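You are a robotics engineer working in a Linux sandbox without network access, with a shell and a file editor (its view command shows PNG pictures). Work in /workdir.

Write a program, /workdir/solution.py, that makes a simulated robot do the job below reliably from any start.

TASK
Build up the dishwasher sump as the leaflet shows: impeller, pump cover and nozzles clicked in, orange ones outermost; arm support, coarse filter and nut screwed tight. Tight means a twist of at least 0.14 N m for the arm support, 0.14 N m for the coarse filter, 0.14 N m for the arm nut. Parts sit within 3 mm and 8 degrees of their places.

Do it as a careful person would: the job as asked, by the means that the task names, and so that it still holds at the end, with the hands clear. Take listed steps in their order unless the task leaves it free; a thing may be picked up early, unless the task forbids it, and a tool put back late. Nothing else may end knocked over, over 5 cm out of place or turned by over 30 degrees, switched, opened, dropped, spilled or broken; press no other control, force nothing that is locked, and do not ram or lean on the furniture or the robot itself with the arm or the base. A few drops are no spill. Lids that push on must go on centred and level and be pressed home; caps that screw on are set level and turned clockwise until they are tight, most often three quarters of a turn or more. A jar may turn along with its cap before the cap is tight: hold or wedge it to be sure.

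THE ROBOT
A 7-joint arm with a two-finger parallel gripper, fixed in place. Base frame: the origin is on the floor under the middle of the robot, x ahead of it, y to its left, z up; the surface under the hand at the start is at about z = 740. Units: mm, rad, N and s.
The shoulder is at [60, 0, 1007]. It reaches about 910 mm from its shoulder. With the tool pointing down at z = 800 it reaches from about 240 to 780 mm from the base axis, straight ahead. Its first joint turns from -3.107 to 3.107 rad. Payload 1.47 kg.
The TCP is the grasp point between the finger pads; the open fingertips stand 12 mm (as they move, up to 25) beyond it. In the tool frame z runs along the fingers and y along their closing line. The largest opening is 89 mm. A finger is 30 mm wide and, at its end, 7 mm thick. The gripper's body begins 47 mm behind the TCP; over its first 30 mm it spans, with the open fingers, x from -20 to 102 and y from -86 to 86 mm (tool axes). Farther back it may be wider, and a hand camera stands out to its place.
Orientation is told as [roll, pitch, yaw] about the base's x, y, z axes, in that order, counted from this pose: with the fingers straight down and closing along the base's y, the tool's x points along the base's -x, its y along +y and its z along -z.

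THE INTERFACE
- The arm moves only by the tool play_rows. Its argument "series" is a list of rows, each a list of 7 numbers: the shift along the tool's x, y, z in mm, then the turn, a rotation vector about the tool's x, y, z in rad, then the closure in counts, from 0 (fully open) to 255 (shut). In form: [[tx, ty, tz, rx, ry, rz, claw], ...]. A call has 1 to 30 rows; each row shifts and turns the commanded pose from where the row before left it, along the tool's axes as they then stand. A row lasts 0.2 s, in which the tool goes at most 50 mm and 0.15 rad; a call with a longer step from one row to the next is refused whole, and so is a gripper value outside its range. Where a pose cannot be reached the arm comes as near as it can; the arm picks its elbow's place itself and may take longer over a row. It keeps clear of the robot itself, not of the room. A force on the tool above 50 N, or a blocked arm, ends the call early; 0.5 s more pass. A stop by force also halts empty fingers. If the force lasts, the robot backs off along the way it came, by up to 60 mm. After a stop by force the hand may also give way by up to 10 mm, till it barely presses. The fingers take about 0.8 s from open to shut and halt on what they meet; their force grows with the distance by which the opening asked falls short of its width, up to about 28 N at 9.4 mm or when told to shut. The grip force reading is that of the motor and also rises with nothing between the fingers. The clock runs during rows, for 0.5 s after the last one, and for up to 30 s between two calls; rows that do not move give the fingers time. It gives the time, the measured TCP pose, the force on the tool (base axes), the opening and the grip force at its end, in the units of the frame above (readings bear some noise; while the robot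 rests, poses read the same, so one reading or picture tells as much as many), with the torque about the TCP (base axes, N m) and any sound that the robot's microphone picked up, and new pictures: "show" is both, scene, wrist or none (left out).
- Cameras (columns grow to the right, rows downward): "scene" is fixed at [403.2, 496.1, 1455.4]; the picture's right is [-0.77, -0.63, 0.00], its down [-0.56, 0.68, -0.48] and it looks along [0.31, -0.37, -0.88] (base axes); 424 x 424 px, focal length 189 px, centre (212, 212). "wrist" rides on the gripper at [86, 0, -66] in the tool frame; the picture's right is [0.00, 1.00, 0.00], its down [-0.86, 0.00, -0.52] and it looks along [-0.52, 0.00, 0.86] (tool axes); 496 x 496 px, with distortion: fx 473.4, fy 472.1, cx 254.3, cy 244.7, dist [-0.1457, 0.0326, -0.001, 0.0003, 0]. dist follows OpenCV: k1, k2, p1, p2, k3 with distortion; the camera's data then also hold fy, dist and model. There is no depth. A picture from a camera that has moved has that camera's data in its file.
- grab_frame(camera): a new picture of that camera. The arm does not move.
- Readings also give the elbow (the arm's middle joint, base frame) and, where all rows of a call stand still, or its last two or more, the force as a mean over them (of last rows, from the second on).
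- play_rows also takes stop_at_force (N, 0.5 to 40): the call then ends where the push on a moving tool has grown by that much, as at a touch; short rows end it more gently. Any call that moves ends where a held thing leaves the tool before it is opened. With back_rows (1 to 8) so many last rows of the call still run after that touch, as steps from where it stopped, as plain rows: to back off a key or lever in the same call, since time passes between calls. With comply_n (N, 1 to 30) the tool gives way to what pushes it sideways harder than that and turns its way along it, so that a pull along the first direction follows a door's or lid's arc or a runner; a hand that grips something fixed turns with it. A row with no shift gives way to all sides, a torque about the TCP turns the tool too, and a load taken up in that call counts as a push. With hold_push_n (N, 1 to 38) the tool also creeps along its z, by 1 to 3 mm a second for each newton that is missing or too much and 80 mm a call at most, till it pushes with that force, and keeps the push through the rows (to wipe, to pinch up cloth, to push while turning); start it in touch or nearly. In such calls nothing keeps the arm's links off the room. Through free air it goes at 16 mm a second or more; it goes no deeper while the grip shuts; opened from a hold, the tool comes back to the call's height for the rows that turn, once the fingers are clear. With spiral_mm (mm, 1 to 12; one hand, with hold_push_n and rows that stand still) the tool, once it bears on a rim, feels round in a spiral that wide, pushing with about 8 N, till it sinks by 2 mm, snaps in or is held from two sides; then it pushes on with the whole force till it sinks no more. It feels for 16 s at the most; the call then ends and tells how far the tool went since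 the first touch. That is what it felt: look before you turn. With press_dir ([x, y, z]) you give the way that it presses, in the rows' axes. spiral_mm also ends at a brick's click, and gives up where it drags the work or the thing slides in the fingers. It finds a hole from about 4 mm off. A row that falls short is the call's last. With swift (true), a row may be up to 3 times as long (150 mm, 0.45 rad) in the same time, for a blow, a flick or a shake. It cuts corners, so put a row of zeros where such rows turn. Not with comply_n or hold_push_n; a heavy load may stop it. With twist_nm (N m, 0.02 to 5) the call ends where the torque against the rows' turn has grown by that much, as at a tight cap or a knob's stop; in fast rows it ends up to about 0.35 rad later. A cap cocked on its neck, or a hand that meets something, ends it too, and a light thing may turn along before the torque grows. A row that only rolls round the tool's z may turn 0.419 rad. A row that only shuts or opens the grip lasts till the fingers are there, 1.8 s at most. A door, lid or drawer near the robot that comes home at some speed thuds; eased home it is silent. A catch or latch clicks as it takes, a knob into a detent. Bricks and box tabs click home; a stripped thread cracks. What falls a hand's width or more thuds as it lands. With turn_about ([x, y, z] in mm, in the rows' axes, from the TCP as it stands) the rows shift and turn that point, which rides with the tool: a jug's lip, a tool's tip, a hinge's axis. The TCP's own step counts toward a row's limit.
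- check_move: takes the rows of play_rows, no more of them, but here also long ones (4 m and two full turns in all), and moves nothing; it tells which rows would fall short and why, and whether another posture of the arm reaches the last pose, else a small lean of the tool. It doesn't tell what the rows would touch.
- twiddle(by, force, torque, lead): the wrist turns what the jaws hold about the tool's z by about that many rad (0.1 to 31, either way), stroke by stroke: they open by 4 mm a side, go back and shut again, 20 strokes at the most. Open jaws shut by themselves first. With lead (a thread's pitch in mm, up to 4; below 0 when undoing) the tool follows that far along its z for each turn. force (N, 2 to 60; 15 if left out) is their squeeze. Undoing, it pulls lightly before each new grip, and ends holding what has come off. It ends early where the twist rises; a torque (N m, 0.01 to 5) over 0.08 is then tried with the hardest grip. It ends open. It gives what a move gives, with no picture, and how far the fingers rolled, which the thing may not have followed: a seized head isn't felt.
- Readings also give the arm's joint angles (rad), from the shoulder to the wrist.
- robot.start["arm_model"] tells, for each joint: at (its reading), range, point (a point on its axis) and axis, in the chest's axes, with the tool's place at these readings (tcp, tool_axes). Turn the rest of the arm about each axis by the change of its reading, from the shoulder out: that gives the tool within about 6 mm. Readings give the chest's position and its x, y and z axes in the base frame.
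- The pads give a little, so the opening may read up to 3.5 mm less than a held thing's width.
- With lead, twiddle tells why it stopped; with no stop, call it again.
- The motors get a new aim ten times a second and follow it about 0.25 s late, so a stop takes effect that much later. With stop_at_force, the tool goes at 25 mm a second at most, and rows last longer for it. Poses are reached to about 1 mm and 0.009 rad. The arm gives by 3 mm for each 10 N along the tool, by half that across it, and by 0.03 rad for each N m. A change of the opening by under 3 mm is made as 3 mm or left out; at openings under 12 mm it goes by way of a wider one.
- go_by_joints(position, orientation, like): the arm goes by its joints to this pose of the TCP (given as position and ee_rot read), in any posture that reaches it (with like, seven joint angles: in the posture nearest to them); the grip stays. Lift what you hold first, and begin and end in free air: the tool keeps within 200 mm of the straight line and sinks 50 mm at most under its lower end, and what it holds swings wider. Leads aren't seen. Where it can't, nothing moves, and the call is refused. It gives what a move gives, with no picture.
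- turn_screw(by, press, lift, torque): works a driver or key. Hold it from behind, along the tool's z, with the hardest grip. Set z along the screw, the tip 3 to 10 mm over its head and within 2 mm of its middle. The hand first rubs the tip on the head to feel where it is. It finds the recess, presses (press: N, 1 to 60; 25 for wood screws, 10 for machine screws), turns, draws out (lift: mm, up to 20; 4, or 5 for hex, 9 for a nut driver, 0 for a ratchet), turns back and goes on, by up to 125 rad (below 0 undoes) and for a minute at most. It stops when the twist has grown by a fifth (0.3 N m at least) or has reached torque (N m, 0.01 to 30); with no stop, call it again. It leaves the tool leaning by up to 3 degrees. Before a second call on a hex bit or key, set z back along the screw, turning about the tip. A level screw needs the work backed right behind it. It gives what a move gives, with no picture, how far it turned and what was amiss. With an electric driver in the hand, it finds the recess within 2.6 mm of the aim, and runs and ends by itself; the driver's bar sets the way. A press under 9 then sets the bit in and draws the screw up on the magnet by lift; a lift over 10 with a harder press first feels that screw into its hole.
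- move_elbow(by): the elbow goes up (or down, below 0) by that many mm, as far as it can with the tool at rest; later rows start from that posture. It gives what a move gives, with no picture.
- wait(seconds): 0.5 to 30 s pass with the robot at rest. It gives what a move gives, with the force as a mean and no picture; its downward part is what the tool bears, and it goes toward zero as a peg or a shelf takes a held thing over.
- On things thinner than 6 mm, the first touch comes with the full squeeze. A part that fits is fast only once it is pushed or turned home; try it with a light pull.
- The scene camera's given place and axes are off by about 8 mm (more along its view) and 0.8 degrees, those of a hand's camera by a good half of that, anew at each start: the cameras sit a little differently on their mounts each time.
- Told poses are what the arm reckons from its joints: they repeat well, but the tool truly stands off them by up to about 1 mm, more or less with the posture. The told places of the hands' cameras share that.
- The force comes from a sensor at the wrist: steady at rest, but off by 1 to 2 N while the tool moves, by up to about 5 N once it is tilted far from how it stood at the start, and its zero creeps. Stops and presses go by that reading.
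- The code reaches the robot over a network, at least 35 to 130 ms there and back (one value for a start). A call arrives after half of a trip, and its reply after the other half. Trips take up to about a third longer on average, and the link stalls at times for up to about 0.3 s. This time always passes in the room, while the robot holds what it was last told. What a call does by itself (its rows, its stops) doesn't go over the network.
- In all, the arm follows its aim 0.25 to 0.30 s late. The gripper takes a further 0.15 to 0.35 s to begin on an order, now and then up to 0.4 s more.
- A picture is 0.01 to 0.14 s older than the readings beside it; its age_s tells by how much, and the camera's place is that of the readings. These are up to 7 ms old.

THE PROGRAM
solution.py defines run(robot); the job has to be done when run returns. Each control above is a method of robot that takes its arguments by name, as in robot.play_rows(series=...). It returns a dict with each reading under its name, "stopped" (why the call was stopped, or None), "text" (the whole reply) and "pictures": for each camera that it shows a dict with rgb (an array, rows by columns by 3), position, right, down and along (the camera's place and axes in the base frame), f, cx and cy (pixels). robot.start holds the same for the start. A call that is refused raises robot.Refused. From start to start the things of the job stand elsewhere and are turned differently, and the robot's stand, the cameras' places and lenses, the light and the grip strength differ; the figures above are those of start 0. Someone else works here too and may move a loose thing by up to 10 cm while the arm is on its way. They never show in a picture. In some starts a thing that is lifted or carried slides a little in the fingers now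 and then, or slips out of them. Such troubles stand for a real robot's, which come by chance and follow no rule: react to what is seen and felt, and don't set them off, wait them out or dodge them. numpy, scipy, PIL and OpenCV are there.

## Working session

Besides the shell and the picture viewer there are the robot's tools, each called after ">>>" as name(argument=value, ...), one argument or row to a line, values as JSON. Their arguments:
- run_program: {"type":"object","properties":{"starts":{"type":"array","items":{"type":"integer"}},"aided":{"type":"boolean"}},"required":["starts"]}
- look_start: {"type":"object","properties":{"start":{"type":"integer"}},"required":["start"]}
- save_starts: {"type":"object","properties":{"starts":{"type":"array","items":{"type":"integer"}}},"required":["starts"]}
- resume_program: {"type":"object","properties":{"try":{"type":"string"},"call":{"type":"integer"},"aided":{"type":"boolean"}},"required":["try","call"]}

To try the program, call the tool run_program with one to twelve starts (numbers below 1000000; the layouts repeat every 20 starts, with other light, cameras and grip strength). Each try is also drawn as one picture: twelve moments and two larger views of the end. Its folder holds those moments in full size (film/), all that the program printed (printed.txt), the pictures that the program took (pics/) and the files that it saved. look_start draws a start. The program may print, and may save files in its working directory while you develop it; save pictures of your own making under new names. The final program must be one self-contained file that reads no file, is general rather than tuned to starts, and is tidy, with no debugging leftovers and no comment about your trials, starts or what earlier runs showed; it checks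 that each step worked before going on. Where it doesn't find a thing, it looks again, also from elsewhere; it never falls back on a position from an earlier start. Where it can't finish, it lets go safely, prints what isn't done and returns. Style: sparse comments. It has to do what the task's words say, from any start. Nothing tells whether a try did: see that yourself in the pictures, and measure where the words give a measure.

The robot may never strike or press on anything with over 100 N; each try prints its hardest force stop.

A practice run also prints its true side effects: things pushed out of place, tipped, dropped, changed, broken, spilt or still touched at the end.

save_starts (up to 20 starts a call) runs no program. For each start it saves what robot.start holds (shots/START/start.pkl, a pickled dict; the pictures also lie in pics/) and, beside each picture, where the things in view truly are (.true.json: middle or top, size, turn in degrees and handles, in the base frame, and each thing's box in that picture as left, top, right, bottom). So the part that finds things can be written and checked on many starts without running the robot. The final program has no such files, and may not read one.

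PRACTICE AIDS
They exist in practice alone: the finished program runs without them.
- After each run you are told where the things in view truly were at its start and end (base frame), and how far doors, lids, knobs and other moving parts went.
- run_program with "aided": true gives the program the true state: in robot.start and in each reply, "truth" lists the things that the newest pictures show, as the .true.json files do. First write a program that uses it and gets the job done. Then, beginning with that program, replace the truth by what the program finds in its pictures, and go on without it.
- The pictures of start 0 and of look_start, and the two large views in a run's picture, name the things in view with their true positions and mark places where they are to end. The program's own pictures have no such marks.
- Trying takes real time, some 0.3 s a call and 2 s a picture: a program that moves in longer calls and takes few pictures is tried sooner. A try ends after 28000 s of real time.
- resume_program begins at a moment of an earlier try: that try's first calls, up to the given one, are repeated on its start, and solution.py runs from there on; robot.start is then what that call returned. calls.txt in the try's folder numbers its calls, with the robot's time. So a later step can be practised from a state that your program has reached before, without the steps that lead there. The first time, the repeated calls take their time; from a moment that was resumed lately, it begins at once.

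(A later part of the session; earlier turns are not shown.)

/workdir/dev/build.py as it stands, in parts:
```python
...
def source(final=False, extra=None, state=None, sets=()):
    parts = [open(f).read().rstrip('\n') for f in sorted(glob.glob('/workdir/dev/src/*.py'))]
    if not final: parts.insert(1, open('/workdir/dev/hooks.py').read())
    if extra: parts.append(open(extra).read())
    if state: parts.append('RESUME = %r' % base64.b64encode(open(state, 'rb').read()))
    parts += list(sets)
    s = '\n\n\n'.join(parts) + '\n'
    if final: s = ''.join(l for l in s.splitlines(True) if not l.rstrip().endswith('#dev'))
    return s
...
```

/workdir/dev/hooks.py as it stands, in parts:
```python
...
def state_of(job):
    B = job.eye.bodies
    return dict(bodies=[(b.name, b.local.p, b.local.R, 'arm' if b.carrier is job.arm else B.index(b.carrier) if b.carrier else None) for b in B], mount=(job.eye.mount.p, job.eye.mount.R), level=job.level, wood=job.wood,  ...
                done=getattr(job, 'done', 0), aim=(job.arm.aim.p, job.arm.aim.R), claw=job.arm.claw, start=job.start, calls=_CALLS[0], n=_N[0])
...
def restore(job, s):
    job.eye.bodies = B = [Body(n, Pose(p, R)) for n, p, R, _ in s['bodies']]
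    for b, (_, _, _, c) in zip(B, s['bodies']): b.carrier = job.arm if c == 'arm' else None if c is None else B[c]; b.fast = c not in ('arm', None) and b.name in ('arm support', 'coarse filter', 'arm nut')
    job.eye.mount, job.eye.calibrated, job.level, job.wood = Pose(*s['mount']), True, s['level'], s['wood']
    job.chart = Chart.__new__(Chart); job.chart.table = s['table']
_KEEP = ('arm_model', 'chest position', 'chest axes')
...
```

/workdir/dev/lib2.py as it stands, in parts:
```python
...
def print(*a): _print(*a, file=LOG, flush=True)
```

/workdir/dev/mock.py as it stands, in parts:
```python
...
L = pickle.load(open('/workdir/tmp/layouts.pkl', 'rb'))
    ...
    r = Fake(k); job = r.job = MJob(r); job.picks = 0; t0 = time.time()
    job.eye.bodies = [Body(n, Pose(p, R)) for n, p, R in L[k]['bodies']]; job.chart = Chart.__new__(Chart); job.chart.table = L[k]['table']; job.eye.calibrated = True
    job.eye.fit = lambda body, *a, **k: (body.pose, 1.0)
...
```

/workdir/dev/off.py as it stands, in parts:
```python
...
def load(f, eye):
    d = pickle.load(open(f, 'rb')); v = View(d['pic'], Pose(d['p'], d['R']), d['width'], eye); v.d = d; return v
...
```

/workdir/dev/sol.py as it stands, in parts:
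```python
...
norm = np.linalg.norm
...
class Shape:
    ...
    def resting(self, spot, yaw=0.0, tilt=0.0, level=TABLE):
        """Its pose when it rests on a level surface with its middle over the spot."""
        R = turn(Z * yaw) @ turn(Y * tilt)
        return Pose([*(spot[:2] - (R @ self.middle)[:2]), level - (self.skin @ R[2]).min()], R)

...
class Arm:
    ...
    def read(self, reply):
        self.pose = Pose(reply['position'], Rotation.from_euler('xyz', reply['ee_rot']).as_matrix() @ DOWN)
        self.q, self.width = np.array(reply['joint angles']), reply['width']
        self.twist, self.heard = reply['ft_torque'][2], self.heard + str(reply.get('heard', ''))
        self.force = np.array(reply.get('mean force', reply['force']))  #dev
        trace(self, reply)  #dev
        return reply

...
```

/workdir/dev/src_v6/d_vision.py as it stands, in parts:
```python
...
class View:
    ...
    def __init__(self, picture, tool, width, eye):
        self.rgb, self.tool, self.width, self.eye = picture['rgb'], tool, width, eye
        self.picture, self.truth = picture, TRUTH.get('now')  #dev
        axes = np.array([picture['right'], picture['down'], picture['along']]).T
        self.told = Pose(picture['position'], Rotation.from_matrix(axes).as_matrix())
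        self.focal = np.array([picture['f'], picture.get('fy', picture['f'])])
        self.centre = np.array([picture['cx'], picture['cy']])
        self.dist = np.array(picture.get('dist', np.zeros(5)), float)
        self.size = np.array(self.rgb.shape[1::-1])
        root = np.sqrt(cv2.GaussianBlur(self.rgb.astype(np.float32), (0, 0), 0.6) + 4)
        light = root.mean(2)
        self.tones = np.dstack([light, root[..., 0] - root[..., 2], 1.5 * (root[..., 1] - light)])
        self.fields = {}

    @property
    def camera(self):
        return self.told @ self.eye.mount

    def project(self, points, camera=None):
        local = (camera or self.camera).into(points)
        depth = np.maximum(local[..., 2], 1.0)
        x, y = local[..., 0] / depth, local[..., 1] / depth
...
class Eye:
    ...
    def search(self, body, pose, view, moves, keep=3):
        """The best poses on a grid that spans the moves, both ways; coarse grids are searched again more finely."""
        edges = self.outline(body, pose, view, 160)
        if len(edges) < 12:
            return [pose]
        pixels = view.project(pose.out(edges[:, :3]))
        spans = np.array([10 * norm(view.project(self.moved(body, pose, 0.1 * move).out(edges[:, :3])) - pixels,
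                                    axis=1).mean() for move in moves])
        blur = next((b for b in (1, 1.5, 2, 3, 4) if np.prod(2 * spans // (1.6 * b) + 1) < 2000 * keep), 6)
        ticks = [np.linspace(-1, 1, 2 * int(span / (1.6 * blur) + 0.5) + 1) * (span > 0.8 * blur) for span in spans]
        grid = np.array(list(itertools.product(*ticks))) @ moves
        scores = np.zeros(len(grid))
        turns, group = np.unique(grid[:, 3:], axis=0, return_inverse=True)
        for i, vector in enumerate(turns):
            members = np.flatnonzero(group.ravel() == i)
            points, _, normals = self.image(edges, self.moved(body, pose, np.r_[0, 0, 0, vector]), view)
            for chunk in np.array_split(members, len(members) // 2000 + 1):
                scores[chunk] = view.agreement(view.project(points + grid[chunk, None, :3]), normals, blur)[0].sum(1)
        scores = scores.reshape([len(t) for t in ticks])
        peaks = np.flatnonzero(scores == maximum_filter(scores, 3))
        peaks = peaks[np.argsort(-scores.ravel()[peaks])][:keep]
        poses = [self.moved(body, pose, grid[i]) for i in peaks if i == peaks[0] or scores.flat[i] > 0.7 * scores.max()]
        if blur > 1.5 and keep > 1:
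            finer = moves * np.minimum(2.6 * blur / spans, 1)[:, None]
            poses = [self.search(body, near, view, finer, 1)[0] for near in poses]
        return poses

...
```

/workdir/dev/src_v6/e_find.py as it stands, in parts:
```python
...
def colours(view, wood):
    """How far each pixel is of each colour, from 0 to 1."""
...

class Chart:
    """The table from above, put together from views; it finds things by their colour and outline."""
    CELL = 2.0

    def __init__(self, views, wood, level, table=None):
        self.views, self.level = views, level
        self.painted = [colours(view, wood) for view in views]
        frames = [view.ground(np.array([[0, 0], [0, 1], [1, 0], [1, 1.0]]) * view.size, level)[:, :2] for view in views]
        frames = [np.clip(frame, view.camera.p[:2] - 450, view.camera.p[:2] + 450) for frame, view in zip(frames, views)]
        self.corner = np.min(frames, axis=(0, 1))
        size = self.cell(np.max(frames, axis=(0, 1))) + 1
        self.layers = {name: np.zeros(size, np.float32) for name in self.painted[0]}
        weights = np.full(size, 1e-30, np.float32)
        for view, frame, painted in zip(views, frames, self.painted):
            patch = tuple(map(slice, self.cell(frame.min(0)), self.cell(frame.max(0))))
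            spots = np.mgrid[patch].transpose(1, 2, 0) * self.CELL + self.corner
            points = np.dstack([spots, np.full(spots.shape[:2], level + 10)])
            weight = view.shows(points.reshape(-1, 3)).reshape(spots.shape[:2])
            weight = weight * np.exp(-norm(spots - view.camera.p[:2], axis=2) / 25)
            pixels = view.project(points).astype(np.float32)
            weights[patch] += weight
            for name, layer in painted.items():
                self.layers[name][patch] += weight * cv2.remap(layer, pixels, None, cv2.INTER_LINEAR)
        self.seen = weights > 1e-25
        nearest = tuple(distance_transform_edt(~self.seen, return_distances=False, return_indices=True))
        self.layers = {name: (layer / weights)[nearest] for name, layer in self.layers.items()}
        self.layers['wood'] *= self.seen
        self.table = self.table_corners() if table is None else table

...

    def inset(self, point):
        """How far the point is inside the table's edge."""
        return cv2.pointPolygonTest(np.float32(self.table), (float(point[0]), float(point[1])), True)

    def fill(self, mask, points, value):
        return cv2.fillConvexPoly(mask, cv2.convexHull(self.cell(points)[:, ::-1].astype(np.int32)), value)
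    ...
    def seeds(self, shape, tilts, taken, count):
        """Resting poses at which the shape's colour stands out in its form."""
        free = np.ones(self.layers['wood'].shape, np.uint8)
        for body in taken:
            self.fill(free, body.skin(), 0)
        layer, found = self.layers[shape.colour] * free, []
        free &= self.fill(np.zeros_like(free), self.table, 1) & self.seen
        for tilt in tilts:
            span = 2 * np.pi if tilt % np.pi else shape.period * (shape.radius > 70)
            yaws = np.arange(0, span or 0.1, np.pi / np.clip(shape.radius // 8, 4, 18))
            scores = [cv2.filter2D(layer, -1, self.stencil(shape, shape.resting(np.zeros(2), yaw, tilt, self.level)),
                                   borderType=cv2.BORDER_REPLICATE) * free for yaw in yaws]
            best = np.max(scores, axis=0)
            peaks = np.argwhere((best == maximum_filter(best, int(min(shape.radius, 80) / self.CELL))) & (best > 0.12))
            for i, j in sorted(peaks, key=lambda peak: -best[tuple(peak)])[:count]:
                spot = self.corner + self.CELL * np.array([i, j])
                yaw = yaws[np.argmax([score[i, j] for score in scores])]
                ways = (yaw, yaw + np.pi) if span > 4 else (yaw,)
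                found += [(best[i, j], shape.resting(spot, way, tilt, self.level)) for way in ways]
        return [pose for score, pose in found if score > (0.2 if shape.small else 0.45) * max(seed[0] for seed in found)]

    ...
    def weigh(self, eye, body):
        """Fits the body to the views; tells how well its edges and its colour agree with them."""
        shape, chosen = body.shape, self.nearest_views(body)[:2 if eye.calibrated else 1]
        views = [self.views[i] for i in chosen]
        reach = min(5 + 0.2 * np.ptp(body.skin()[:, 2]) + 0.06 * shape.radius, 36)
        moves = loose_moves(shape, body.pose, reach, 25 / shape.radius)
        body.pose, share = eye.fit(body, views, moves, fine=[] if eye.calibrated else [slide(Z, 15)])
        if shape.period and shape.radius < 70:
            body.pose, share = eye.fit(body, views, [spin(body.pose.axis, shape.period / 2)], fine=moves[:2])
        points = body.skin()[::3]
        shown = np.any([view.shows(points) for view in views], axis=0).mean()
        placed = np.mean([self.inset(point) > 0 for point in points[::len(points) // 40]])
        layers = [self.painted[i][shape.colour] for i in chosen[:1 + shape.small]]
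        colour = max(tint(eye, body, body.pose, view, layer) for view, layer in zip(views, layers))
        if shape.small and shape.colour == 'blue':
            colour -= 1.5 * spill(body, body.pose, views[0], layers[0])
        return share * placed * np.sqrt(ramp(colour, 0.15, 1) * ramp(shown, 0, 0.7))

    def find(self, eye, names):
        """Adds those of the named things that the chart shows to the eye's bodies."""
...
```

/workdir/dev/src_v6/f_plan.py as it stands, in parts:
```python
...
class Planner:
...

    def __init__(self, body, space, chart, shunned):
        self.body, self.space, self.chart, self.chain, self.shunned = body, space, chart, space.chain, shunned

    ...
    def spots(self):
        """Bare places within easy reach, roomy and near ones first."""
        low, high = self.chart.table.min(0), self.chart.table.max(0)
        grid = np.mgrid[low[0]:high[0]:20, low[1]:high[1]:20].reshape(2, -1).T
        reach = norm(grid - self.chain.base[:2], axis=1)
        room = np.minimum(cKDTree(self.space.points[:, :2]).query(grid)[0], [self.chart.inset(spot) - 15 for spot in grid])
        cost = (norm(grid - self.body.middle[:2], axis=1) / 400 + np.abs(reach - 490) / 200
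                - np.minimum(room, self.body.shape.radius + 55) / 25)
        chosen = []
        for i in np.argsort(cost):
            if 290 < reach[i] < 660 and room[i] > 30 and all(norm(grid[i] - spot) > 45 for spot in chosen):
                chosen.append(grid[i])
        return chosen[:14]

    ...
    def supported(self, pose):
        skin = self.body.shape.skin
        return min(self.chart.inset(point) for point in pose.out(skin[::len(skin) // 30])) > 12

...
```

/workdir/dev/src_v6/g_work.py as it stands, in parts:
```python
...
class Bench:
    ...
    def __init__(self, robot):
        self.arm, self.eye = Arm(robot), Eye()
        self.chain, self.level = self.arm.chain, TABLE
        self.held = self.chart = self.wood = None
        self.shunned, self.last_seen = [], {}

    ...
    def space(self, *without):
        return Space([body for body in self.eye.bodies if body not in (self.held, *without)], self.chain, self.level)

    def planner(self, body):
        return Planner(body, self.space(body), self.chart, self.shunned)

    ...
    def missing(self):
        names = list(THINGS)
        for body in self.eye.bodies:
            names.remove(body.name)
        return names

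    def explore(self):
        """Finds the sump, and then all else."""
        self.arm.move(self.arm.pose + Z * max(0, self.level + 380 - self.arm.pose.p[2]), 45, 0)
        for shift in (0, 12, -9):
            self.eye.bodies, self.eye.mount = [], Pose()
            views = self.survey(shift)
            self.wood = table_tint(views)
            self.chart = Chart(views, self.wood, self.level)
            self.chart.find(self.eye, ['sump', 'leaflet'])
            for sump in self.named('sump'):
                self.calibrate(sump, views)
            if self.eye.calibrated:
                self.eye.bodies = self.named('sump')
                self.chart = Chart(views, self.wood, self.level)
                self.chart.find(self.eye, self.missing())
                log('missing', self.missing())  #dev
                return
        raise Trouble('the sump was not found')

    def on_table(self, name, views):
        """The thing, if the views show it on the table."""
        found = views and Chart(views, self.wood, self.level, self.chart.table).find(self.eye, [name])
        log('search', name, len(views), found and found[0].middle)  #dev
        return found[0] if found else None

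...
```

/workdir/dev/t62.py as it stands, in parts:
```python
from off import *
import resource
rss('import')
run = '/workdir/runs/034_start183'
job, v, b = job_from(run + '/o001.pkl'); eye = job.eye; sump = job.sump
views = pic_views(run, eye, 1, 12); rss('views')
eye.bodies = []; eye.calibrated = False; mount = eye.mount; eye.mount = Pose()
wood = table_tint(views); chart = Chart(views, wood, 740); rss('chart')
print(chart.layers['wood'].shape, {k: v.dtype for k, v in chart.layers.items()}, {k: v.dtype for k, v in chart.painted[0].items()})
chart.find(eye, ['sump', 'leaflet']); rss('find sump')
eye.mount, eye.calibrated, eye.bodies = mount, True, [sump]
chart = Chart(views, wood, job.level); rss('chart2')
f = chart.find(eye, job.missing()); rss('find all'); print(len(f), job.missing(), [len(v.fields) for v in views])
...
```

```bash
cd /workdir/dev && python3 - <<'E'
import re
def sub(p, pairs):
    s=open(p).read()
    for a,b in pairs:
        assert a in s, (p,a)
        s=s.replace(a,b)
    open(p,'w').write(s)
sub('src/e_find.py', [
('''class Chart:
''','''def inset(table, point):
    """How far the point is inside the corners of the table."""
    return cv2.pointPolygonTest(np.float32(table), (float(point[0]), float(point[1])), True)


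class Chart:
'''),
('''        self.painted = [colours(view, wood) for view in views]
''','''        self.painted = [{name: np.uint8(255.5 * layer) for name, layer in colours(view, wood).items()} for view in views]
'''),
('''self.layers[name][patch] += weight * cv2.remap(layer, pixels, None, cv2.INTER_LINEAR)''','''self.layers[name][patch] += weight / 255 * cv2.remap(layer, pixels, None, cv2.INTER_LINEAR)'''),
('''    def inset(self, point):
        """How far the point is inside the table's edge."""
        return cv2.pointPolygonTest(np.float32(self.table), (float(point[0]), float(point[1])), True)

''',''),
('self.inset(point) > 0','inset(self.table, point) > 0'),
('''            yaws = np.arange(0, span or 0.1, np.pi / np.clip(shape.radius // 8, 4, 18))
            scores = [cv2.filter2D(layer, -1, self.stencil(shape, shape.resting(np.zeros(2), yaw, tilt, self.level)),
                                   borderType=cv2.BORDER_REPLICATE) * free for yaw in yaws]
            best = np.max(scores, axis=0)
''','''            best, yaws = np.zeros((2, *layer.shape), np.float32)
            for yaw in np.arange(0, span or 0.1, np.pi / np.clip(shape.radius // 8, 4, 18)):
                stencil = self.stencil(shape, shape.resting(np.zeros(2), yaw, tilt, self.level))
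                score = cv2.filter2D(layer, -1, stencil, borderType=cv2.BORDER_REPLICATE) * free
                yaws[score > best] = yaw
                best = np.maximum(best, score)
'''),
('''                yaw = yaws[np.argmax([score[i, j] for score in scores])]
                ways = (yaw, yaw + np.pi) if span > 4 else (yaw,)
''','''                ways = yaws[i, j] + np.array([0, np.pi] if span > 4 else [0])
'''),
('''layers = [self.painted[i][shape.colour] for i in chosen[:1 + shape.small]]''','''layers = [self.painted[i][shape.colour] / np.float32(255) for i in chosen[:1 + shape.small]]'''),
])
sub('src/d_vision.py', [
('''        root = np.sqrt(cv2.GaussianBlur(self.rgb.astype(np.float32), (0, 0), 0.6) + 4)
        light = root.mean(2)
        self.tones = np.dstack([light, root[..., 0] - root[..., 2], 1.5 * (root[..., 1] - light)])
        self.fields = {}

''','''        self.fields = {}

    @functools.cached_property
    def tones(self):
        root = np.sqrt(cv2.GaussianBlur(self.rgb.astype(np.float32), (0, 0), 0.6) + 4)
        light = root.mean(2)
        return np.dstack([light, root[..., 0] - root[..., 2], 1.5 * (root[..., 1] - light)])

'''),
('len(members) // 2000 + 1','len(members) // 300 + 1'),
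])
sub('src/f_plan.py', [
('def __init__(self, body, space, chart, shunned):','def __init__(self, body, space, table, shunned):'),
('self.body, self.space, self.chart, self.chain, self.shunned = body, space, chart, space.chain, shunned','self.body, self.space, self.table, self.chain, self.shunned = body, space, table, space.chain, shunned'),
('self.chart.table.min(0), self.chart.table.max(0)','self.table.min(0), self.table.max(0)'),
('self.chart.inset(spot)','inset(self.table, spot)'),
('self.chart.inset(point)','inset(self.table, point)'),
])
sub('src/g_work.py', [
('self.held = self.chart = self.wood = None','self.held = self.table = self.wood = None'),
('self.space(body), self.chart, self.shunned','self.space(body), self.table, self.shunned'),
('''            self.chart = Chart(views, self.wood, self.level)
            self.chart.find(self.eye, ['sump', 'leaflet'])
''','''            Chart(views, self.wood, self.level).find(self.eye, ['sump', 'leaflet'])
'''),
('''                self.chart = Chart(views, self.wood, self.level)
                self.chart.find(self.eye, self.missing())
''','''                chart = Chart(views, self.wood, self.level)
                chart.find(self.eye, self.missing())
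                self.table = chart.table
'''),
('self.level, self.chart.table)','self.level, self.table)'),
])
sub('src/h_job.py', [('self.level, self.chart.table)','self.level, self.table)')])
sub('hooks.py', [('table=job.chart.table','table=job.table'),("job.chart = Chart.__new__(Chart); job.chart.table = s['table']","job.table = s['table']")])
sub('mock.py', [("job.chart = Chart.__new__(Chart); job.chart.table = L[k]['table']","job.table = L[k]['table']")])
E
python3 t62.py b; python3 - <<'E'
import pickle, numpy as np
a,b=(pickle.load(open('/workdir/tmp/found%s.pkl'%k,'rb')) for k in 'ab')
print([ (n, round(min(np.linalg.norm(m-q) for k,q in b if k==n),2)) for n,m in a])
E
```

```text
import now 85 MB peak 85 MB cpu 0.7
views now 98 MB peak 98 MB cpu 0.8
chart now 200 MB peak 199 MB cpu 3.0
(723, 980) {'blue': dtype('float32'), 'green': dtype('float32'), 'red': dtype('float32'), 'orange': dtype('float32'), 'grey': dtype('float32'), 'white': dtype('float32'), 'dark': dtype('float32'), 'wood': dtype('float32'), 'tan': dtype('float32')} {'blue': dtype('uint8'), 'green': dtype('uint8'), 'red': dtype('uint8'), 'orange': dtype('uint8'), 'grey': dtype('uint8'), 'white': dtype('uint8'), 'dark': dtype('uint8'), 'wood': dtype('uint8'), 'tan': dtype('uint8')}
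find sump now 209 MB peak 225 MB cpu 8.2
chart2 now 287 MB peak 289 MB cpu 10.3
find all now 290 MB peak 290 MB cpu 23.2
20 [] [0, 2, 4, 2, 2, 0, 2, 2, 4, 4, 2, 0]
[('filter screen', np.float64(0.0)), ('spray arm', np.float64(0.0)), ('leaflet', np.float64(0.0)), ('coarse filter', np.float64(0.01)), ('arm support', np.float64(0.0)), ('fine filter', np.float64(0.0)), ('nozzle holder', np.float64(0.0)), ('orange nozzle', np.float64(0.0)), ('diverter disc', np.float64(0.0)), ('orange nozzle', np.float64(0.0)), ('blue nozzle', np.float64(0.0)), ('arm nut', np.float64(0.0)), ('thrust washer', np.float64(0.0)), ('impeller', np.float64(0.0)), ('pump cover', np.float64(0.0)), ('bearing ring', np.float64(0.0)), ('blue nozzle', np.float64(0.0)), ('blue nozzle', np.float64(0.0)), ('blue nozzle', np.float64(0.0)), ('check valve', np.float64(0.0))]
```

```bash
cd /workdir; awk '/LOST blue nozzle/{f=1} f' runs/034_start178/log.txt | grep -E "route|measure|search|TROUBLE|put down|STEP|slid #" | head -36 | cut -c1-235; echo; grep -A32 "=== STEP 3" runs/034_start192/log.txt | tail -16 | cut -c1-220
```

```text
[374 976] search blue nozzle 2 [494.02 457.47 749.55]
[374 976] route blue nozzle [494.02 457.47 749.55] Hold(width=17, low=9.5, high=16, across=None, along=0.0) 150.0 2.475946907230579 [456.01 312.95 748.22] False
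[381 995] slid #122 blue nozzle share 0.23 moved [ 2.93  0.22 -9.91] tool [-7.09 -0.25  7.51] rot [ 0.   14.43 -0.  ] ERR [  1.88  -0.92 -10.35] tilt 75.7/141.0 yaw 179.9/-153.0
[383 998] put down [-0.41 -0.53 15.06]
[385 1002] route blue nozzle [465.66 312.95 748.22] Hold(width=17, low=9.5, high=16, across=None, along=0.0) 85.0 2.3875904633846448 [465.66 372.95 739.9 ] False
[387 1008] measure #123 blue nozzle share 0.82 moved [4.21 1.4  1.33] tool [ 4.09 -1.38 -1.69] rot [-134.26   -7.37 -112.75] ERR [-0.12 -0.65  0.55] tilt 180.0/180.0 yaw 173.6/-159.0
[387 1008] route blue nozzle [469.88 314.35 749.55] Hold(width=17, low=9.5, high=16, across=None, along=0.0) 150.0 2.4393321392457925 [456.01 312.95 748.22] False
[391 1023] measure #124 blue nozzle share 0.71 moved [0.26 0.59 0.  ] tool [ 0.49 -0.3  -0.28] rot [ 6.07  0.   10.51] ERR [ 0.14 -0.06  0.55] tilt 180.0/180.0 yaw 161.5/-159.0
[391 1023] route blue nozzle [470.14 314.94 749.55] Hold(width=17, low=9.5, high=16, across=None, along=0.0) 150.0 2.4407062782132103 [456.01 312.95 748.22] False
[393 1029] measure #125 blue nozzle share 0.72 moved [0.42 0.2  0.  ] tool [ 0.39  0.13 -0.22] rot [-4.34  0.02 -7.51] ERR [0.56 0.13 0.55] tilt 180.0/180.0 yaw 170.1/-159.0
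[393 1029] route blue nozzle [470.56 315.13 749.55] Hold(width=17, low=9.5, high=16, across=None, along=0.0) 150.0 2.4399554350262376 [456.01 312.95 748.22] False
[395 1034] measure #126 blue nozzle share 0.74 moved [-0.02 -0.23  0.  ] tool [-0.13  0.18  0.07] rot [ 0.17 -0.    0.29] ERR [ 0.54 -0.09  0.55] tilt 180.0/180.0 yaw 169.8/-159.0
[400 1046] slid #129 blue nozzle share 0.63 moved [-0.25 -0.61 -0.88] tool [-0.88  0.61  0.23] rot [0.   0.07 0.  ] ERR [-0.8  -0.56 -0.34] tilt 90.1/90.0 yaw 90.2/91.0
[402 1050] put down [-0.05 -0.01 16.2 ]
[404 1053] route blue nozzle [465.66 312.95 748.22] Hold(width=17, low=9.5, high=16, across=None, along=0.0) 85.0 2.3875904633846075 [465.66 372.95 739.9 ] False
[406 1060] measure #130 blue nozzle share 0.20 moved [ 7.14 -1.58  0.  ] tool [ 7.11  1.57 -0.6 ] rot [ 0.14 -0.    1.61] ERR [-11.2   -0.64  -0.78] tilt 90.0/180.0 yaw 88.4/170.0
[408 1068] search blue nozzle 2 [483.59 311.25 749.55]
[408 1068] route blue nozzle [483.59 311.25 749.55] Hold(width=17, low=9.5, high=16, across=None, along=0.0) 150.0 2.439176418911917 [456.01 312.95 748.22] False
[410 1074] measure #131 blue nozzle share 0.69 moved [0.83 0.7  0.  ] tool [ 0.94 -0.06 -0.54] rot [ 7.07 -0.06 12.29] ERR [ 0.42 -0.05  0.55] tilt 180.0/180.0 yaw -82.1/170.0
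[410 1074] route blue nozzle [484.42 311.95 749.55] Hold(width=17, low=9.5, high=16, across=None, along=0.0) 150.0 2.4395821007567275 [456.01 312.95 748.22] False
[412 1080] measure #132 blue nozzle share 0.74 moved [-0.33  0.    0.  ] tool [-0.22 -0.2   0.13] rot [ 2.9  -0.03  5.06] ERR [ 0.09 -0.05  0.55] tilt 180.0/180.0 yaw -87.9/170.0
[417 1092] slid #135 blue nozzle share 0.65 moved [-0.33 -0.87 -0.88] tool [-0.93  0.87  0.15] rot [-0.    0.21 -0.  ] ERR [ 0.03 -0.69 -1.39] tilt 89.7/90.0 yaw -89.7/90.0
[419 1095] put down [-0.41 -0.7  16.47]
[421 1098] TROUBLE the blue nozzle could not be taken up
[421 1098] route blue nozzle [465.66 312.95 748.22] Hold(width=17, low=9.5, high=16, across=None, along=0.0) 85.0 4.387590463384608 [465.66 372.95 739.9 ] False
[423 1105] measure #136 blue nozzle share 0.84 moved [-5.36  3.32 -0.01] tool [-5.34 -3.33  0.46] rot [ 58.06  26.24 -29.07] ERR [-0.7  -0.73 -0.79] tilt 57.0/58.0 yaw 7.7/-15.0
[423 1105] route blue nozzle [460.3  316.27 748.21] Hold(width=17, low=9.5, high=16, across=None, along=0.0) 85.0 2.5088668414083033 [465.66 372.95 739.9 ] False
[425 1113] measure #137 blue nozzle share 0.69 moved [-0.18 -0.41  0.  ] tool [-0.2   0.38 -0.11] rot [ 1.26  0.   -2.38] ERR [-0.88 -1.14 -0.79] tilt 57.0/58.0 yaw 10.4/-15.0
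[430 1124] slid #140 blue nozzle share 0.78 moved [-1.   -0.44  1.34] tool [ 1.16  0.97 -0.84] rot [ 0.    2.14 -0.  ] ERR [-0.76 -0.01 -0.1 ] tilt 9.0/10.0 yaw -39.8/-55.0
[432 1128] put down [ 0.72 -0.18 -0.21]
[434 1131] route blue nozzle [465.66 372.95 749.55] Hold(width=17, low=9.5, high=16, across=None, along=0.0) 0.0 1.5700094185192044 None False
[436 1137] measure #141 blue nozzle share 0.82 moved [1.32 0.24 0.  ] tool [1.03 0.85 0.  ] rot [0. 0. 0.] ERR [-0.02 -0.81  0.55] tilt 0.0/0.0 yaw -40.0/-53.0
[441 1149] slid #144 blue nozzle share 0.80 moved [-0.08 -0.55 -0.26] tool [-0.09  0.55  0.26] rot [0.   0.07 0.  ] ERR [-0.42 -0.67 -0.61] tilt 0.2/1.0 yaw -89.3/-102.0
[451 1170] === STEP 15 orange nozzle after call 451 cpu 148
[451 1170] route orange nozzle [324.29 443.93 749.55] Hold(width=17, low=9.5, high=16, across=None, along=0.0) 0.0 1.5653756404849921 None False
[453 1176] measure #147 orange nozzle share 0.76 moved [0.03 0.92 0.  ] tool [ 0.81 -0.43 -0.  ] rot [0. 0. 0.] ERR [ 0.33 -0.16  0.55] tilt 0.0/0.0 yaw 0.0/155.0

[86 248] load [np.float64(0.68), np.float64(0.65), np.float64(0.7)]
[86 248] base #28 sump share 0.77 moved [0.3  0.05 0.  ] tool [ 0.3  -0.05 -0.  ] rot [-0.    0.   -0.01] ERR [0.23 0.61 0.  ] tilt 0.0/0.0 yaw -90.0/-90.0
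[87 250]    . play_ {'series': 2} p [565.2, -3.3, 830.6] F [ 0.4  0.  -0.2] T [0.0, 0.04, 0.03] w 46.4   
[88 252]    . play_ {'series': 9, 'stop_at_force': 4} p [565.5, -2.6, 811.7] F [-0.4 -0.4 -0.2] T [-0.01, 0.03, 0.02] w 46.4 STOP in row 7: the force on the tool chang  
[88 252] contact [-0.13  0.67  3.61]
[89 254]    . play_ {'series': 3} p [565.6, -2.5, 812.1] F [-0.1 -0.2 -0.1] T [-0.01, 0.0, 0.01] w 46.4   
[90 255]    . play_ {'series': 1, 'show': 'wrist'} p [565.5, -2.5, 811.9] F [ 0.1 -0.   0.1] T [-0.01, 0.0, 0.01] w 46.4   
[90 255] here #29 pump cover share 0.62 moved [-0.27  0.26  0.  ] tool [-0.27 -0.26  0.  ] rot [0. 0. 0.] ERR [-0.05  0.7  -1.08] tilt 0.3/0.0 yaw 60.0/47.0
[90 255] there #30 pump cover share 0.21 moved [-0.49  0.18 -3.82] tool [-0.48 -0.18  3.82] rot [-0.06  0.3   0.04] ERR [-0.26  0.62 -4.9 ] tilt 0.0/0.0 yaw 60.0/47.0
[91 258]    . play_ {'series': 5, 'hold_push_n': 9, 'spiral_mm': 4} p [565.6, -3.3, 806.9] F [-1.7 -0.5  6. ] T [-0.02, -0.04, 0.02] w 46.4 STOP in row 5: it sank and bears again, or is held from two sides; the commanded
[92 259]    . play_ {'series': 4, 'stop_at_force': 4} p [565.6, -3.3, 806.9] F [0.3 0.3 0.6] T [-0.04, -0.01, 0.08] w 46.4 STOP in row 2: the force on the tool chang  
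[92 259] contact [-0.03 -0.02 -1.19]
[93 260]    . play_ {'series': 3} p [565.6, -3.3, 806.9] F [0.3 0.3 0.2] T [-0.02, 0.0, 0.07] w 46.4   
[94 262]    . play_ {'series': 26, 'stop_at_force': 10.0} p [565.7, -3.3, 806.9] F [-0.1  0.2  0.5] T [-0.01, -0.03, 0.08] w 46.4 STOP in row 5: the force on the tool chang  
[94 262] in [ 0.07  0.01 -0.09]
[95 264]    . play_ {'series': 1} p [565.7, -3.3, 806.9] F [0.1 0.3 0.2] T [-0.04, 0.02, 0.02] w 55.2   
```

>>> run_program(
  starts=[189,194,196,197,200,202,210,206,211,207],
  aided=true,
)

```text
start 189: the program ran to its end; ended at 1146 s after 485 calls; force stops 0; side effects: none; picture: runs/035_start189/film.png
truly, at the start (base frame, mm): dishwasher sump middle [443.0, 112.0, 776.0], turned -89.0 degrees; diverter disc middle [411.0, -104.0, 748.0], turned -103.0 degrees; filter screen middle [491.0, 414.0, 748.0], turned -96.0 degrees; fine filter middle [654.0, -299.0, 783.0], turned 121.0 degrees; spray arm middle [279.0, 62.0, 750.0], turned 87.0 degrees; pump impeller middle [286.0, -314.0, 749.0], turned -138.0 degrees; pump cover middle [520.0, -355.0, 752.0], turned 107.0 degrees; arm support middle [614.0, -121.0, 765.0], turned -133.0 degrees; coarse filter middle [397.0, -240.0, 774.0], turned -115.0 degrees; blue nozzle middle [604.0, 83.0, 749.0], turned 179.0 degrees; sump leaflet middle [715.0, 358.0, 873.0], turned -86.0 degrees; nozzle holder middle [298.0, 365.0, 745.0], turned -90.0 degrees
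truly, at the end (base frame, mm): dishwasher sump middle [443.0, 112.0, 776.0], turned -89.0 degrees; filter screen middle [443.0, 111.0, 814.0], turned -89.0 degrees; fine filter middle [442.0, 181.0, 787.0], turned -178.0 degrees; spray arm middle [444.0, 46.0, 866.0], turned -87.0 degrees; thrust washer middle [444.0, 47.0, 880.0], turned 86.0 degrees; arm support middle [444.0, 47.0, 839.0], turned -141.0 degrees; coarse filter middle [442.0, 182.0, 799.0], turned -23.0 degrees; blue nozzle middle [441.0, 96.0, 875.0], turned -133.0 degrees; blue nozzle middle [449.0, -48.0, 875.0], turned 97.0 degrees; blue nozzle middle [439.0, 141.0, 875.0], turned 110.0 degrees; blue nozzle middle [447.0, -4.0, 875.0], turned 28.0 degrees; orange nozzle middle [437.0, 186.0, 875.0], turned -25.0 degrees; arm nut middle [444.0, 47.0, 893.0], turned 152.0 degrees

start 194: the program ran to its end; ended at 688 s after 285 calls; force stops 0; side effects: ds bearing on the floor; picture: runs/035_start194/film.png
truly, at the start (base frame, mm): dishwasher sump middle [600.0, 100.0, 776.0], turned -90.0 degrees; check valve middle [380.0, -134.0, 752.0], turned 36.0 degrees; diverter disc middle [465.0, -232.0, 748.0], turned -115.0 degrees; filter screen middle [601.0, 456.0, 748.0], turned -92.0 degrees; fine filter middle [747.0, -187.0, 783.0], turned 153.0 degrees; spray arm middle [435.0, 100.0, 750.0], turned -90.0 degrees; pump impeller middle [440.0, -116.0, 749.0], turned 73.0 degrees; pump cover middle [543.0, -138.0, 752.0], turned -11.0 degrees; arm support middle [848.0, 34.0, 765.0], turned 34.0 degrees; coarse filter middle [469.0, -383.0, 774.0], turned -110.0 degrees
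truly, at the end (base frame, mm): dishwasher sump middle [600.0, 100.0, 776.0], turned -90.0 degrees; filter screen middle [600.0, 100.0, 814.0], turned -90.0 degrees; bearing ring middle [309.0, 413.0, 5.0], turned -43.0 degrees; spray arm middle [435.0, 100.0, 750.0], turned -90.0 degrees; arm support middle [600.0, 35.0, 839.0], turned 17.0 degrees; coarse filter middle [600.0, 170.0, 799.0], turned 145.0 degrees
Stopped, as there is no way to take the bearing ring. Not done: bearing ring, spray arm, blue nozzle, blue nozzle, orange nozzle, blue nozzle, blue nozzle, orange nozzle, thrust washer, arm nut

start 196: the program ran to its end; ended at 1092 s after 487 calls; force stops 0; side effects: none; picture: runs/035_start196/film.png
truly, at the start (base frame, mm): dishwasher sump middle [567.0, 196.0, 776.0], turned -89.0 degrees; diverter disc middle [370.0, -126.0, 748.0], turned 133.0 degrees; filter screen middle [570.0, 510.0, 748.0], turned -90.0 degrees; fine filter middle [744.0, -179.0, 783.0], turned 147.0 degrees; bearing ring middle [372.0, 584.0, 745.0], turned -82.0 degrees; spray arm middle [385.0, 200.0, 750.0], turned -90.0 degrees; thrust washer middle [322.0, 359.0, 744.0], turned -156.0 degrees; pump impeller middle [322.0, 159.0, 749.0], turned 178.0 degrees; pump cover middle [531.0, -28.0, 752.0], turned -65.0 degrees; arm support middle [678.0, -22.0, 765.0], turned 33.0 degrees; coarse filter middle [389.0, -284.0, 774.0], turned -127.0 degrees; blue nozzle middle [409.0, 631.0, 749.0], turned -7.0 degrees; blue nozzle middle [487.0, 714.0, 749.0], turned -44.0 degrees; blue nozzle middle [327.0, 515.0, 749.0], turned 156.0 degrees; blue nozzle middle [327.0, 272.0, 749.0], turned -50.0 degrees; orange nozzle middle [449.0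, 223.0, 749.0], turned 93.0 degrees
truly, at the end (base frame, mm): dishwasher sump middle [567.0, 196.0, 776.0], turned -89.0 degrees; filter screen middle [567.0, 196.0, 814.0], turned -89.0 degrees; fine filter middle [566.0, 266.0, 787.0], turned -166.0 degrees; spray arm middle [569.0, 131.0, 866.0], turned 94.0 degrees; thrust washer middle [569.0, 131.0, 880.0], turned 98.0 degrees; coarse filter middle [565.0, 266.0, 799.0], turned 161.0 degrees; orange nozzle middle [559.0, 270.0, 875.0], turned 30.0 degrees; blue nozzle middle [565.0, 180.0, 875.0], turned -36.0 degrees; blue nozzle middle [562.0, 225.0, 875.0], turned -174.0 degrees; blue nozzle middle [575.0, 36.0, 875.0], turned -5.0 degrees; blue nozzle middle [572.0, 81.0, 875.0], turned 103.0 degrees; arm nut middle [568.0, 131.0, 893.0], turned -168.0 degrees; sump leaflet middle [790.0, 372.0, 873.0], turned -95.0 degrees

start 197: the program ran to its end; ended at 1131 s after 489 calls; force stops 0; side effects: none; picture: runs/035_start197/film.png
truly, at the start (base frame, mm): dishwasher sump middle [486.0, -4.0, 776.0], turned -6.0 degrees; check valve middle [548.0, -176.0, 752.0], turned -145.0 degrees; diverter disc middle [401.0, -174.0, 748.0], turned -100.0 degrees; filter screen middle [513.0, 276.0, 748.0], turned -93.0 degrees; fine filter middle [701.0, -448.0, 783.0], turned -117.0 degrees; bearing ring middle [356.0, 337.0, 745.0], turned 162.0 degrees; spray arm middle [282.0, -147.0, 750.0], turned 89.0 degrees; thrust washer middle [282.0, 335.0, 744.0], turned -25.0 degrees; pump impeller middle [558.0, -527.0, 749.0], turned 39.0 degrees; pump cover middle [340.0, -492.0, 752.0], turned 156.0 degrees; arm support middle [703.0, -288.0, 765.0], turned 34.0 degrees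; coarse filter middle [378.0, -312.0, 791.0], turned -76.0 degrees; arm nut middle [525.0, 462.0, 748.0], turned -37.0 degrees
truly, at the end (base frame, mm): dishwasher sump middle [486.0, -4.0, 776.0], turned -6.0 degrees; filter screen middle [486.0, -4.0, 814.0], turned -6.0 degrees; fine filter middle [417.0, 4.0, 787.0], turned -93.0 degrees; spray arm middle [551.0, -11.0, 866.0], turned -3.0 degrees; thrust washer middle [551.0, -12.0, 880.0], turned -61.0 degrees; arm support middle [551.0, -11.0, 839.0], turned 42.0 degrees; coarse filter middle [416.0, 3.0, 799.0], turned 136.0 degrees; orange nozzle middle [411.0, -4.0, 875.0], turned 101.0 degrees; blue nozzle middle [456.0, -7.0, 875.0], turned -68.0 degrees; blue nozzle middle [501.0, -9.0, 875.0], turned -123.0 degrees; blue nozzle middle [646.0, -16.0, 875.0], turned 166.0 degrees; blue nozzle middle [601.0, -14.0, 875.0], turned -100.0 degrees; orange nozzle middle [691.0, -18.0, 875.0], turned 155.0 degrees; arm nut middle [551.0, -11.0, 893.0], turned 46.0 degrees; sump leaflet middle [788.0, 33.0, 873.0], turned -92.0 degrees; nozzle holder middle [348.0, 215.0, 745.0], turned -90.0 degrees

start 200: the program ran to its end; ended at 1093 s after 489 calls; force stops 0; side effects: none; picture: runs/035_start200/film.png
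truly, at the start (base frame, mm): dishwasher sump middle [550.0, -7.0, 776.0], turned -88.0 degrees; check valve middle [331.0, -47.0, 752.0], turned 54.0 degrees; diverter disc middle [748.0, -82.0, 748.0], turned -129.0 degrees; filter screen middle [578.0, 409.0, 748.0], turned 97.0 degrees; fine filter middle [672.0, -260.0, 783.0], turned 63.0 degrees; bearing ring middle [406.0, 478.0, 745.0], turned 11.0 degrees; spray arm middle [385.0, 100.0, 750.0], turned -90.0 degrees; thrust washer middle [329.0, 212.0, 744.0], turned 9.0 degrees; pump cover middle [392.0, -369.0, 752.0], turned -138.0 degrees; arm support middle [507.0, -322.0, 765.0], turned 175.0 degrees; coarse filter middle [386.0, -209.0, 774.0], turned -144.0 degrees; blue nozzle middle [486.0, 167.0, 749.0], turned -113.0 degrees; blue nozzle middle [617.0, 189.0, 749.0], turned 56.0 degrees; blue nozzle middle [326.0, 55.0, 749.0], turned -159.0 degrees; blue nozzle middle [318.0, 293.0, 749.0], turned 143.0 degrees; arm nut middle [535.0, 612.0, 748.0], turned -34.0 degrees
truly, at the end (base frame, mm): dishwasher sump middle [550.0, -7.0, 776.0], turned -88.0 degrees; filter screen middle [549.0, -7.0, 814.0], turned -88.0 degrees; fine filter middle [548.0, 63.0, 787.0], turned 96.0 degrees; spray arm middle [552.0, -73.0, 866.0], turned -86.0 degrees; thrust washer middle [553.0, -72.0, 880.0], turned -109.0 degrees; coarse filter middle [547.0, 63.0, 799.0], turned 145.0 degrees; orange nozzle middle [543.0, 67.0, 875.0], turned 113.0 degrees; blue nozzle middle [556.0, -122.0, 875.0], turned -18.0 degrees; blue nozzle middle [559.0, -167.0, 875.0], turned 179.0 degrees; blue nozzle middle [549.0, -23.0, 875.0], turned -96.0 degrees; blue nozzle middle [546.0, 22.0, 875.0], turned 101.0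 degrees; arm nut middle [553.0, -72.0, 893.0], turned 54.0 degrees

start 202: the program ran to its end; ended at 1085 s after 467 calls; force stops 0; side effects: none; picture: runs/035_start202/film.png
truly, at the start (base frame, mm): dishwasher sump middle [428.0, 386.0, 776.0], turned -51.0 degrees; diverter disc middle [502.0, 184.0, 748.0], turned -45.0 degrees; filter screen middle [92.0, 711.0, 748.0], turned 136.0 degrees; fine filter middle [668.0, 211.0, 783.0], turned -101.0 degrees; bearing ring middle [-6.0, 450.0, 745.0], turned -113.0 degrees; spray arm middle [272.0, 259.0, 750.0], turned 120.0 degrees; thrust washer middle [78.0, 365.0, 744.0], turned -42.0 degrees; pump impeller middle [418.0, 60.0, 749.0], turned 145.0 degrees; pump cover middle [503.0, -1.0, 752.0], turned -150.0 degrees; arm support middle [662.0, -39.0, 765.0], turned -16.0 degrees; coarse filter middle [594.0, 107.0, 774.0], turned 14.0 degrees; orange nozzle middle [214.0, 478.0, 749.0], turned -99.0 degrees; blue nozzle middle [182.0, 532.0, 749.0], turned -21.0 degrees; blue nozzle middle [238.0, 567.0, 749.0], turned 153.0 degrees; blue nozzle middle [274.0, 488.0, 749.0], turned -139.0 degrees; blue nozzle middle [331.0, 592.0, 749.0], turned -163.0 degrees
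truly, at the end (base frame, mm): dishwasher sump middle [428.0, 386.0, 776.0], turned -51.0 degrees; filter screen middle [428.0, 386.0, 814.0], turned -51.0 degrees; fine filter middle [383.0, 440.0, 787.0], turned -65.0 degrees; spray arm middle [469.0, 335.0, 866.0], turned 130.0 degrees; thrust washer middle [469.0, 335.0, 880.0], turned -124.0 degrees; coarse filter middle [383.0, 440.0, 799.0], turned -177.0 degrees; orange nozzle middle [378.0, 441.0, 875.0], turned 150.0 degrees; blue nozzle middle [407.0, 407.0, 875.0], turned 24.0 degrees; blue nozzle middle [437.0, 373.0, 875.0], turned -153.0 degrees; blue nozzle middle [501.0, 297.0, 875.0], turned -54.0 degrees; blue nozzle middle [531.0, 263.0, 875.0], turned -47.0 degrees; arm nut middle [469.0, 335.0, 893.0], turned 158.0 degrees

start 210: the program ran to its end; ended at 1128 s after 478 calls; force stops 0; side effects: none; picture: runs/035_start210/film.png
truly, at the start (base frame, mm): dishwasher sump middle [592.0, 61.0, 776.0], turned -88.0 degrees; diverter disc middle [443.0, -296.0, 748.0], turned -77.0 degrees; filter screen middle [620.0, 360.0, 748.0], turned -90.0 degrees; fine filter middle [574.0, -385.0, 783.0], turned 24.0 degrees; spray arm middle [446.0, 35.0, 750.0], turned -87.0 degrees; pump impeller middle [508.0, -170.0, 749.0], turned -90.0 degrees; pump cover middle [428.0, -418.0, 752.0], turned -79.0 degrees; arm support middle [776.0, -192.0, 765.0], turned -63.0 degrees; coarse filter middle [637.0, -250.0, 774.0], turned -24.0 degrees; orange nozzle middle [739.0, 96.0, 749.0], turned -71.0 degrees; blue nozzle middle [393.0, 218.0, 749.0], turned -100.0 degrees; nozzle holder middle [448.0, 315.0, 745.0], turned -90.0 degrees
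truly, at the end (base frame, mm): dishwasher sump middle [592.0, 61.0, 776.0], turned -89.0 degrees; filter screen middle [592.0, 61.0, 814.0], turned -89.0 degrees; fine filter middle [590.0, 131.0, 787.0], turned 71.0 degrees; spray arm middle [593.0, -5.0, 866.0], turned -91.0 degrees; thrust washer middle [594.0, -4.0, 880.0], turned 30.0 degrees; coarse filter middle [590.0, 131.0, 799.0], turned 145.0 degrees; blue nozzle middle [593.0, -55.0, 875.0], turned -86.0 degrees; blue nozzle middle [594.0, 45.0, 875.0], turned -177.0 degrees; blue nozzle middle [595.0, 90.0, 875.0], turned 69.0 degrees; orange nozzle middle [595.0, 135.0, 875.0], turned 54.0 degrees; arm nut middle [593.0, -4.0, 893.0], turned -140.0 degrees

start 206: the program ran to its end; ended at 1125 s after 486 calls; force stops 0; side effects: none; picture: runs/035_start206/film.png
truly, at the start (base frame, mm): dishwasher sump middle [580.0, 2.0, 776.0], turned -92.0 degrees; diverter disc middle [365.0, -388.0, 748.0], turned -61.0 degrees; filter screen middle [570.0, 310.0, 748.0], turned -90.0 degrees; fine filter middle [666.0, -439.0, 783.0], turned 163.0 degrees; spray arm middle [412.0, -61.0, 750.0], turned -94.0 degrees; pump impeller middle [519.0, -458.0, 749.0], turned 173.0 degrees; pump cover middle [766.0, -307.0, 752.0], turned -144.0 degrees; arm support middle [593.0, -220.0, 765.0], turned -164.0 degrees; coarse filter middle [480.0, -325.0, 791.0], turned -91.0 degrees; blue nozzle middle [381.0, 180.0, 749.0], turned 137.0 degrees; orange nozzle middle [348.0, 79.0, 749.0], turned -48.0 degrees; nozzle holder middle [398.0, 265.0, 745.0], turned -90.0 degrees
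truly, at the end (base frame, mm): dishwasher sump middle [580.0, 2.0, 776.0], turned -92.0 degrees; filter screen middle [580.0, 1.0, 814.0], turned -92.0 degrees; fine filter middle [582.0, 71.0, 787.0], turned -155.0 degrees; spray arm middle [578.0, -64.0, 866.0], turned 91.0 degrees; thrust washer middle [577.0, -63.0, 880.0], turned -96.0 degrees; arm support middle [578.0, -63.0, 839.0], turned 25.0 degrees; coarse filter middle [582.0, 72.0, 799.0], turned 139.0 degrees; orange nozzle middle [574.0, 76.0, 875.0], turned 167.0 degrees; blue nozzle middle [579.0, -113.0, 875.0], turned -134.0 degrees; blue nozzle middle [580.0, -158.0, 875.0], turned -163.0 degrees; blue nozzle middle [576.0, -14.0, 875.0], turned 95.0 degrees; blue nozzle middle [575.0, 31.0, 875.0], turned -109.0 degrees; arm nut middle [578.0, -63.0, 893.0], turned -25.0 degrees

start 211: the program ran to its end; ended at 1098 s after 477 calls; force stops 0; side effects: none; picture: runs/035_start211/film.png
truly, at the start (base frame, mm): dishwasher sump middle [505.0, 96.0, 776.0], turned -91.0 degrees; diverter disc middle [403.0, -117.0, 748.0], turned -45.0 degrees; filter screen middle [490.0, 418.0, 748.0], turned -95.0 degrees; fine filter middle [648.0, -275.0, 783.0], turned 119.0 degrees; bearing ring middle [215.0, 443.0, 745.0], turned -69.0 degrees; spray arm middle [332.0, 123.0, 750.0], turned -97.0 degrees; pump cover middle [302.0, -181.0, 752.0], turned -115.0 degrees; arm support middle [672.0, -116.0, 765.0], turned 4.0 degrees; coarse filter middle [426.0, -271.0, 774.0], turned -58.0 degrees; blue nozzle middle [374.0, 645.0, 749.0], turned -141.0 degrees; arm nut middle [287.0, 519.0, 748.0], turned 130.0 degrees
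truly, at the end (base frame, mm): dishwasher sump middle [505.0, 96.0, 776.0], turned -92.0 degrees; filter screen middle [505.0, 96.0, 814.0], turned -92.0 degrees; fine filter middle [507.0, 166.0, 787.0], turned 162.0 degrees; spray arm middle [503.0, 31.0, 866.0], turned 89.0 degrees; thrust washer middle [503.0, 31.0, 880.0], turned -15.0 degrees; coarse filter middle [507.0, 166.0, 799.0], turned 156.0 degrees; blue nozzle middle [502.0, -19.0, 876.0], turned -109.0 degrees; blue nozzle middle [505.0, 125.0, 875.0], turned 171.0 degrees; blue nozzle middle [501.0, -64.0, 875.0], turned -170.0 degrees; blue nozzle middle [504.0, 81.0, 875.0], turned -146.0 degrees; orange nozzle middle [506.0, 171.0, 875.0], turned -6.0 degrees; arm nut middle [503.0, 31.0, 893.0], turned -157.0 degrees; sump leaflet middle [729.0, 195.0, 873.0], turned -94.0 degrees

start 207: the program ran to its end; ended at 1241 s after 532 calls; force stops 0; side effects: none; picture: runs/035_start207/film.png
truly, at the start (base frame, mm): dishwasher sump middle [650.0, 100.0, 776.0], turned -90.0 degrees; check valve middle [743.0, -368.0, 752.0], turned 41.0 degrees; diverter disc middle [704.0, -125.0, 748.0], turned 75.0 degrees; filter screen middle [674.0, 391.0, 748.0], turned -91.0 degrees; fine filter middle [481.0, -202.0, 783.0], turned 143.0 degrees; spray arm middle [485.0, 100.0, 750.0], turned -90.0 degrees; pump impeller middle [697.0, -269.0, 749.0], turned -115.0 degrees; pump cover middle [423.0, -56.0, 752.0], turned -176.0 degrees; arm support middle [893.0, 39.0, 765.0], turned 39.0 degrees; coarse filter middle [548.0, -414.0, 774.0], turned -110.0 degrees; orange nozzle middle [536.0, 203.0, 749.0], turned 56.0 degrees; nozzle holder middle [510.0, 359.0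, 745.0], turned -79.0 degrees
truly, at the end (base frame, mm): dishwasher sump middle [650.0, 99.0, 776.0], turned -91.0 degrees; filter screen middle [649.0, 99.0, 814.0], turned -91.0 degrees; spray arm middle [649.0, 34.0, 866.0], turned 90.0 degrees; thrust washer middle [649.0, 34.0, 880.0], turned -50.0 degrees; arm support middle [649.0, 34.0, 839.0], turned -60.0 degrees; coarse filter middle [650.0, 169.0, 799.0], turned 143.0 degrees; blue nozzle middle [649.0, 84.0, 875.0], turned -6.0 degrees; blue nozzle middle [648.0, -16.0, 875.0], turned -118.0 degrees; blue nozzle middle [648.0, -61.0, 875.0], turned 136.0 degrees; orange nozzle middle [648.0, -106.0, 875.0], turned 71.0 degrees; arm nut middle [649.0, 34.0, 893.0], turned 143.0 degrees
```

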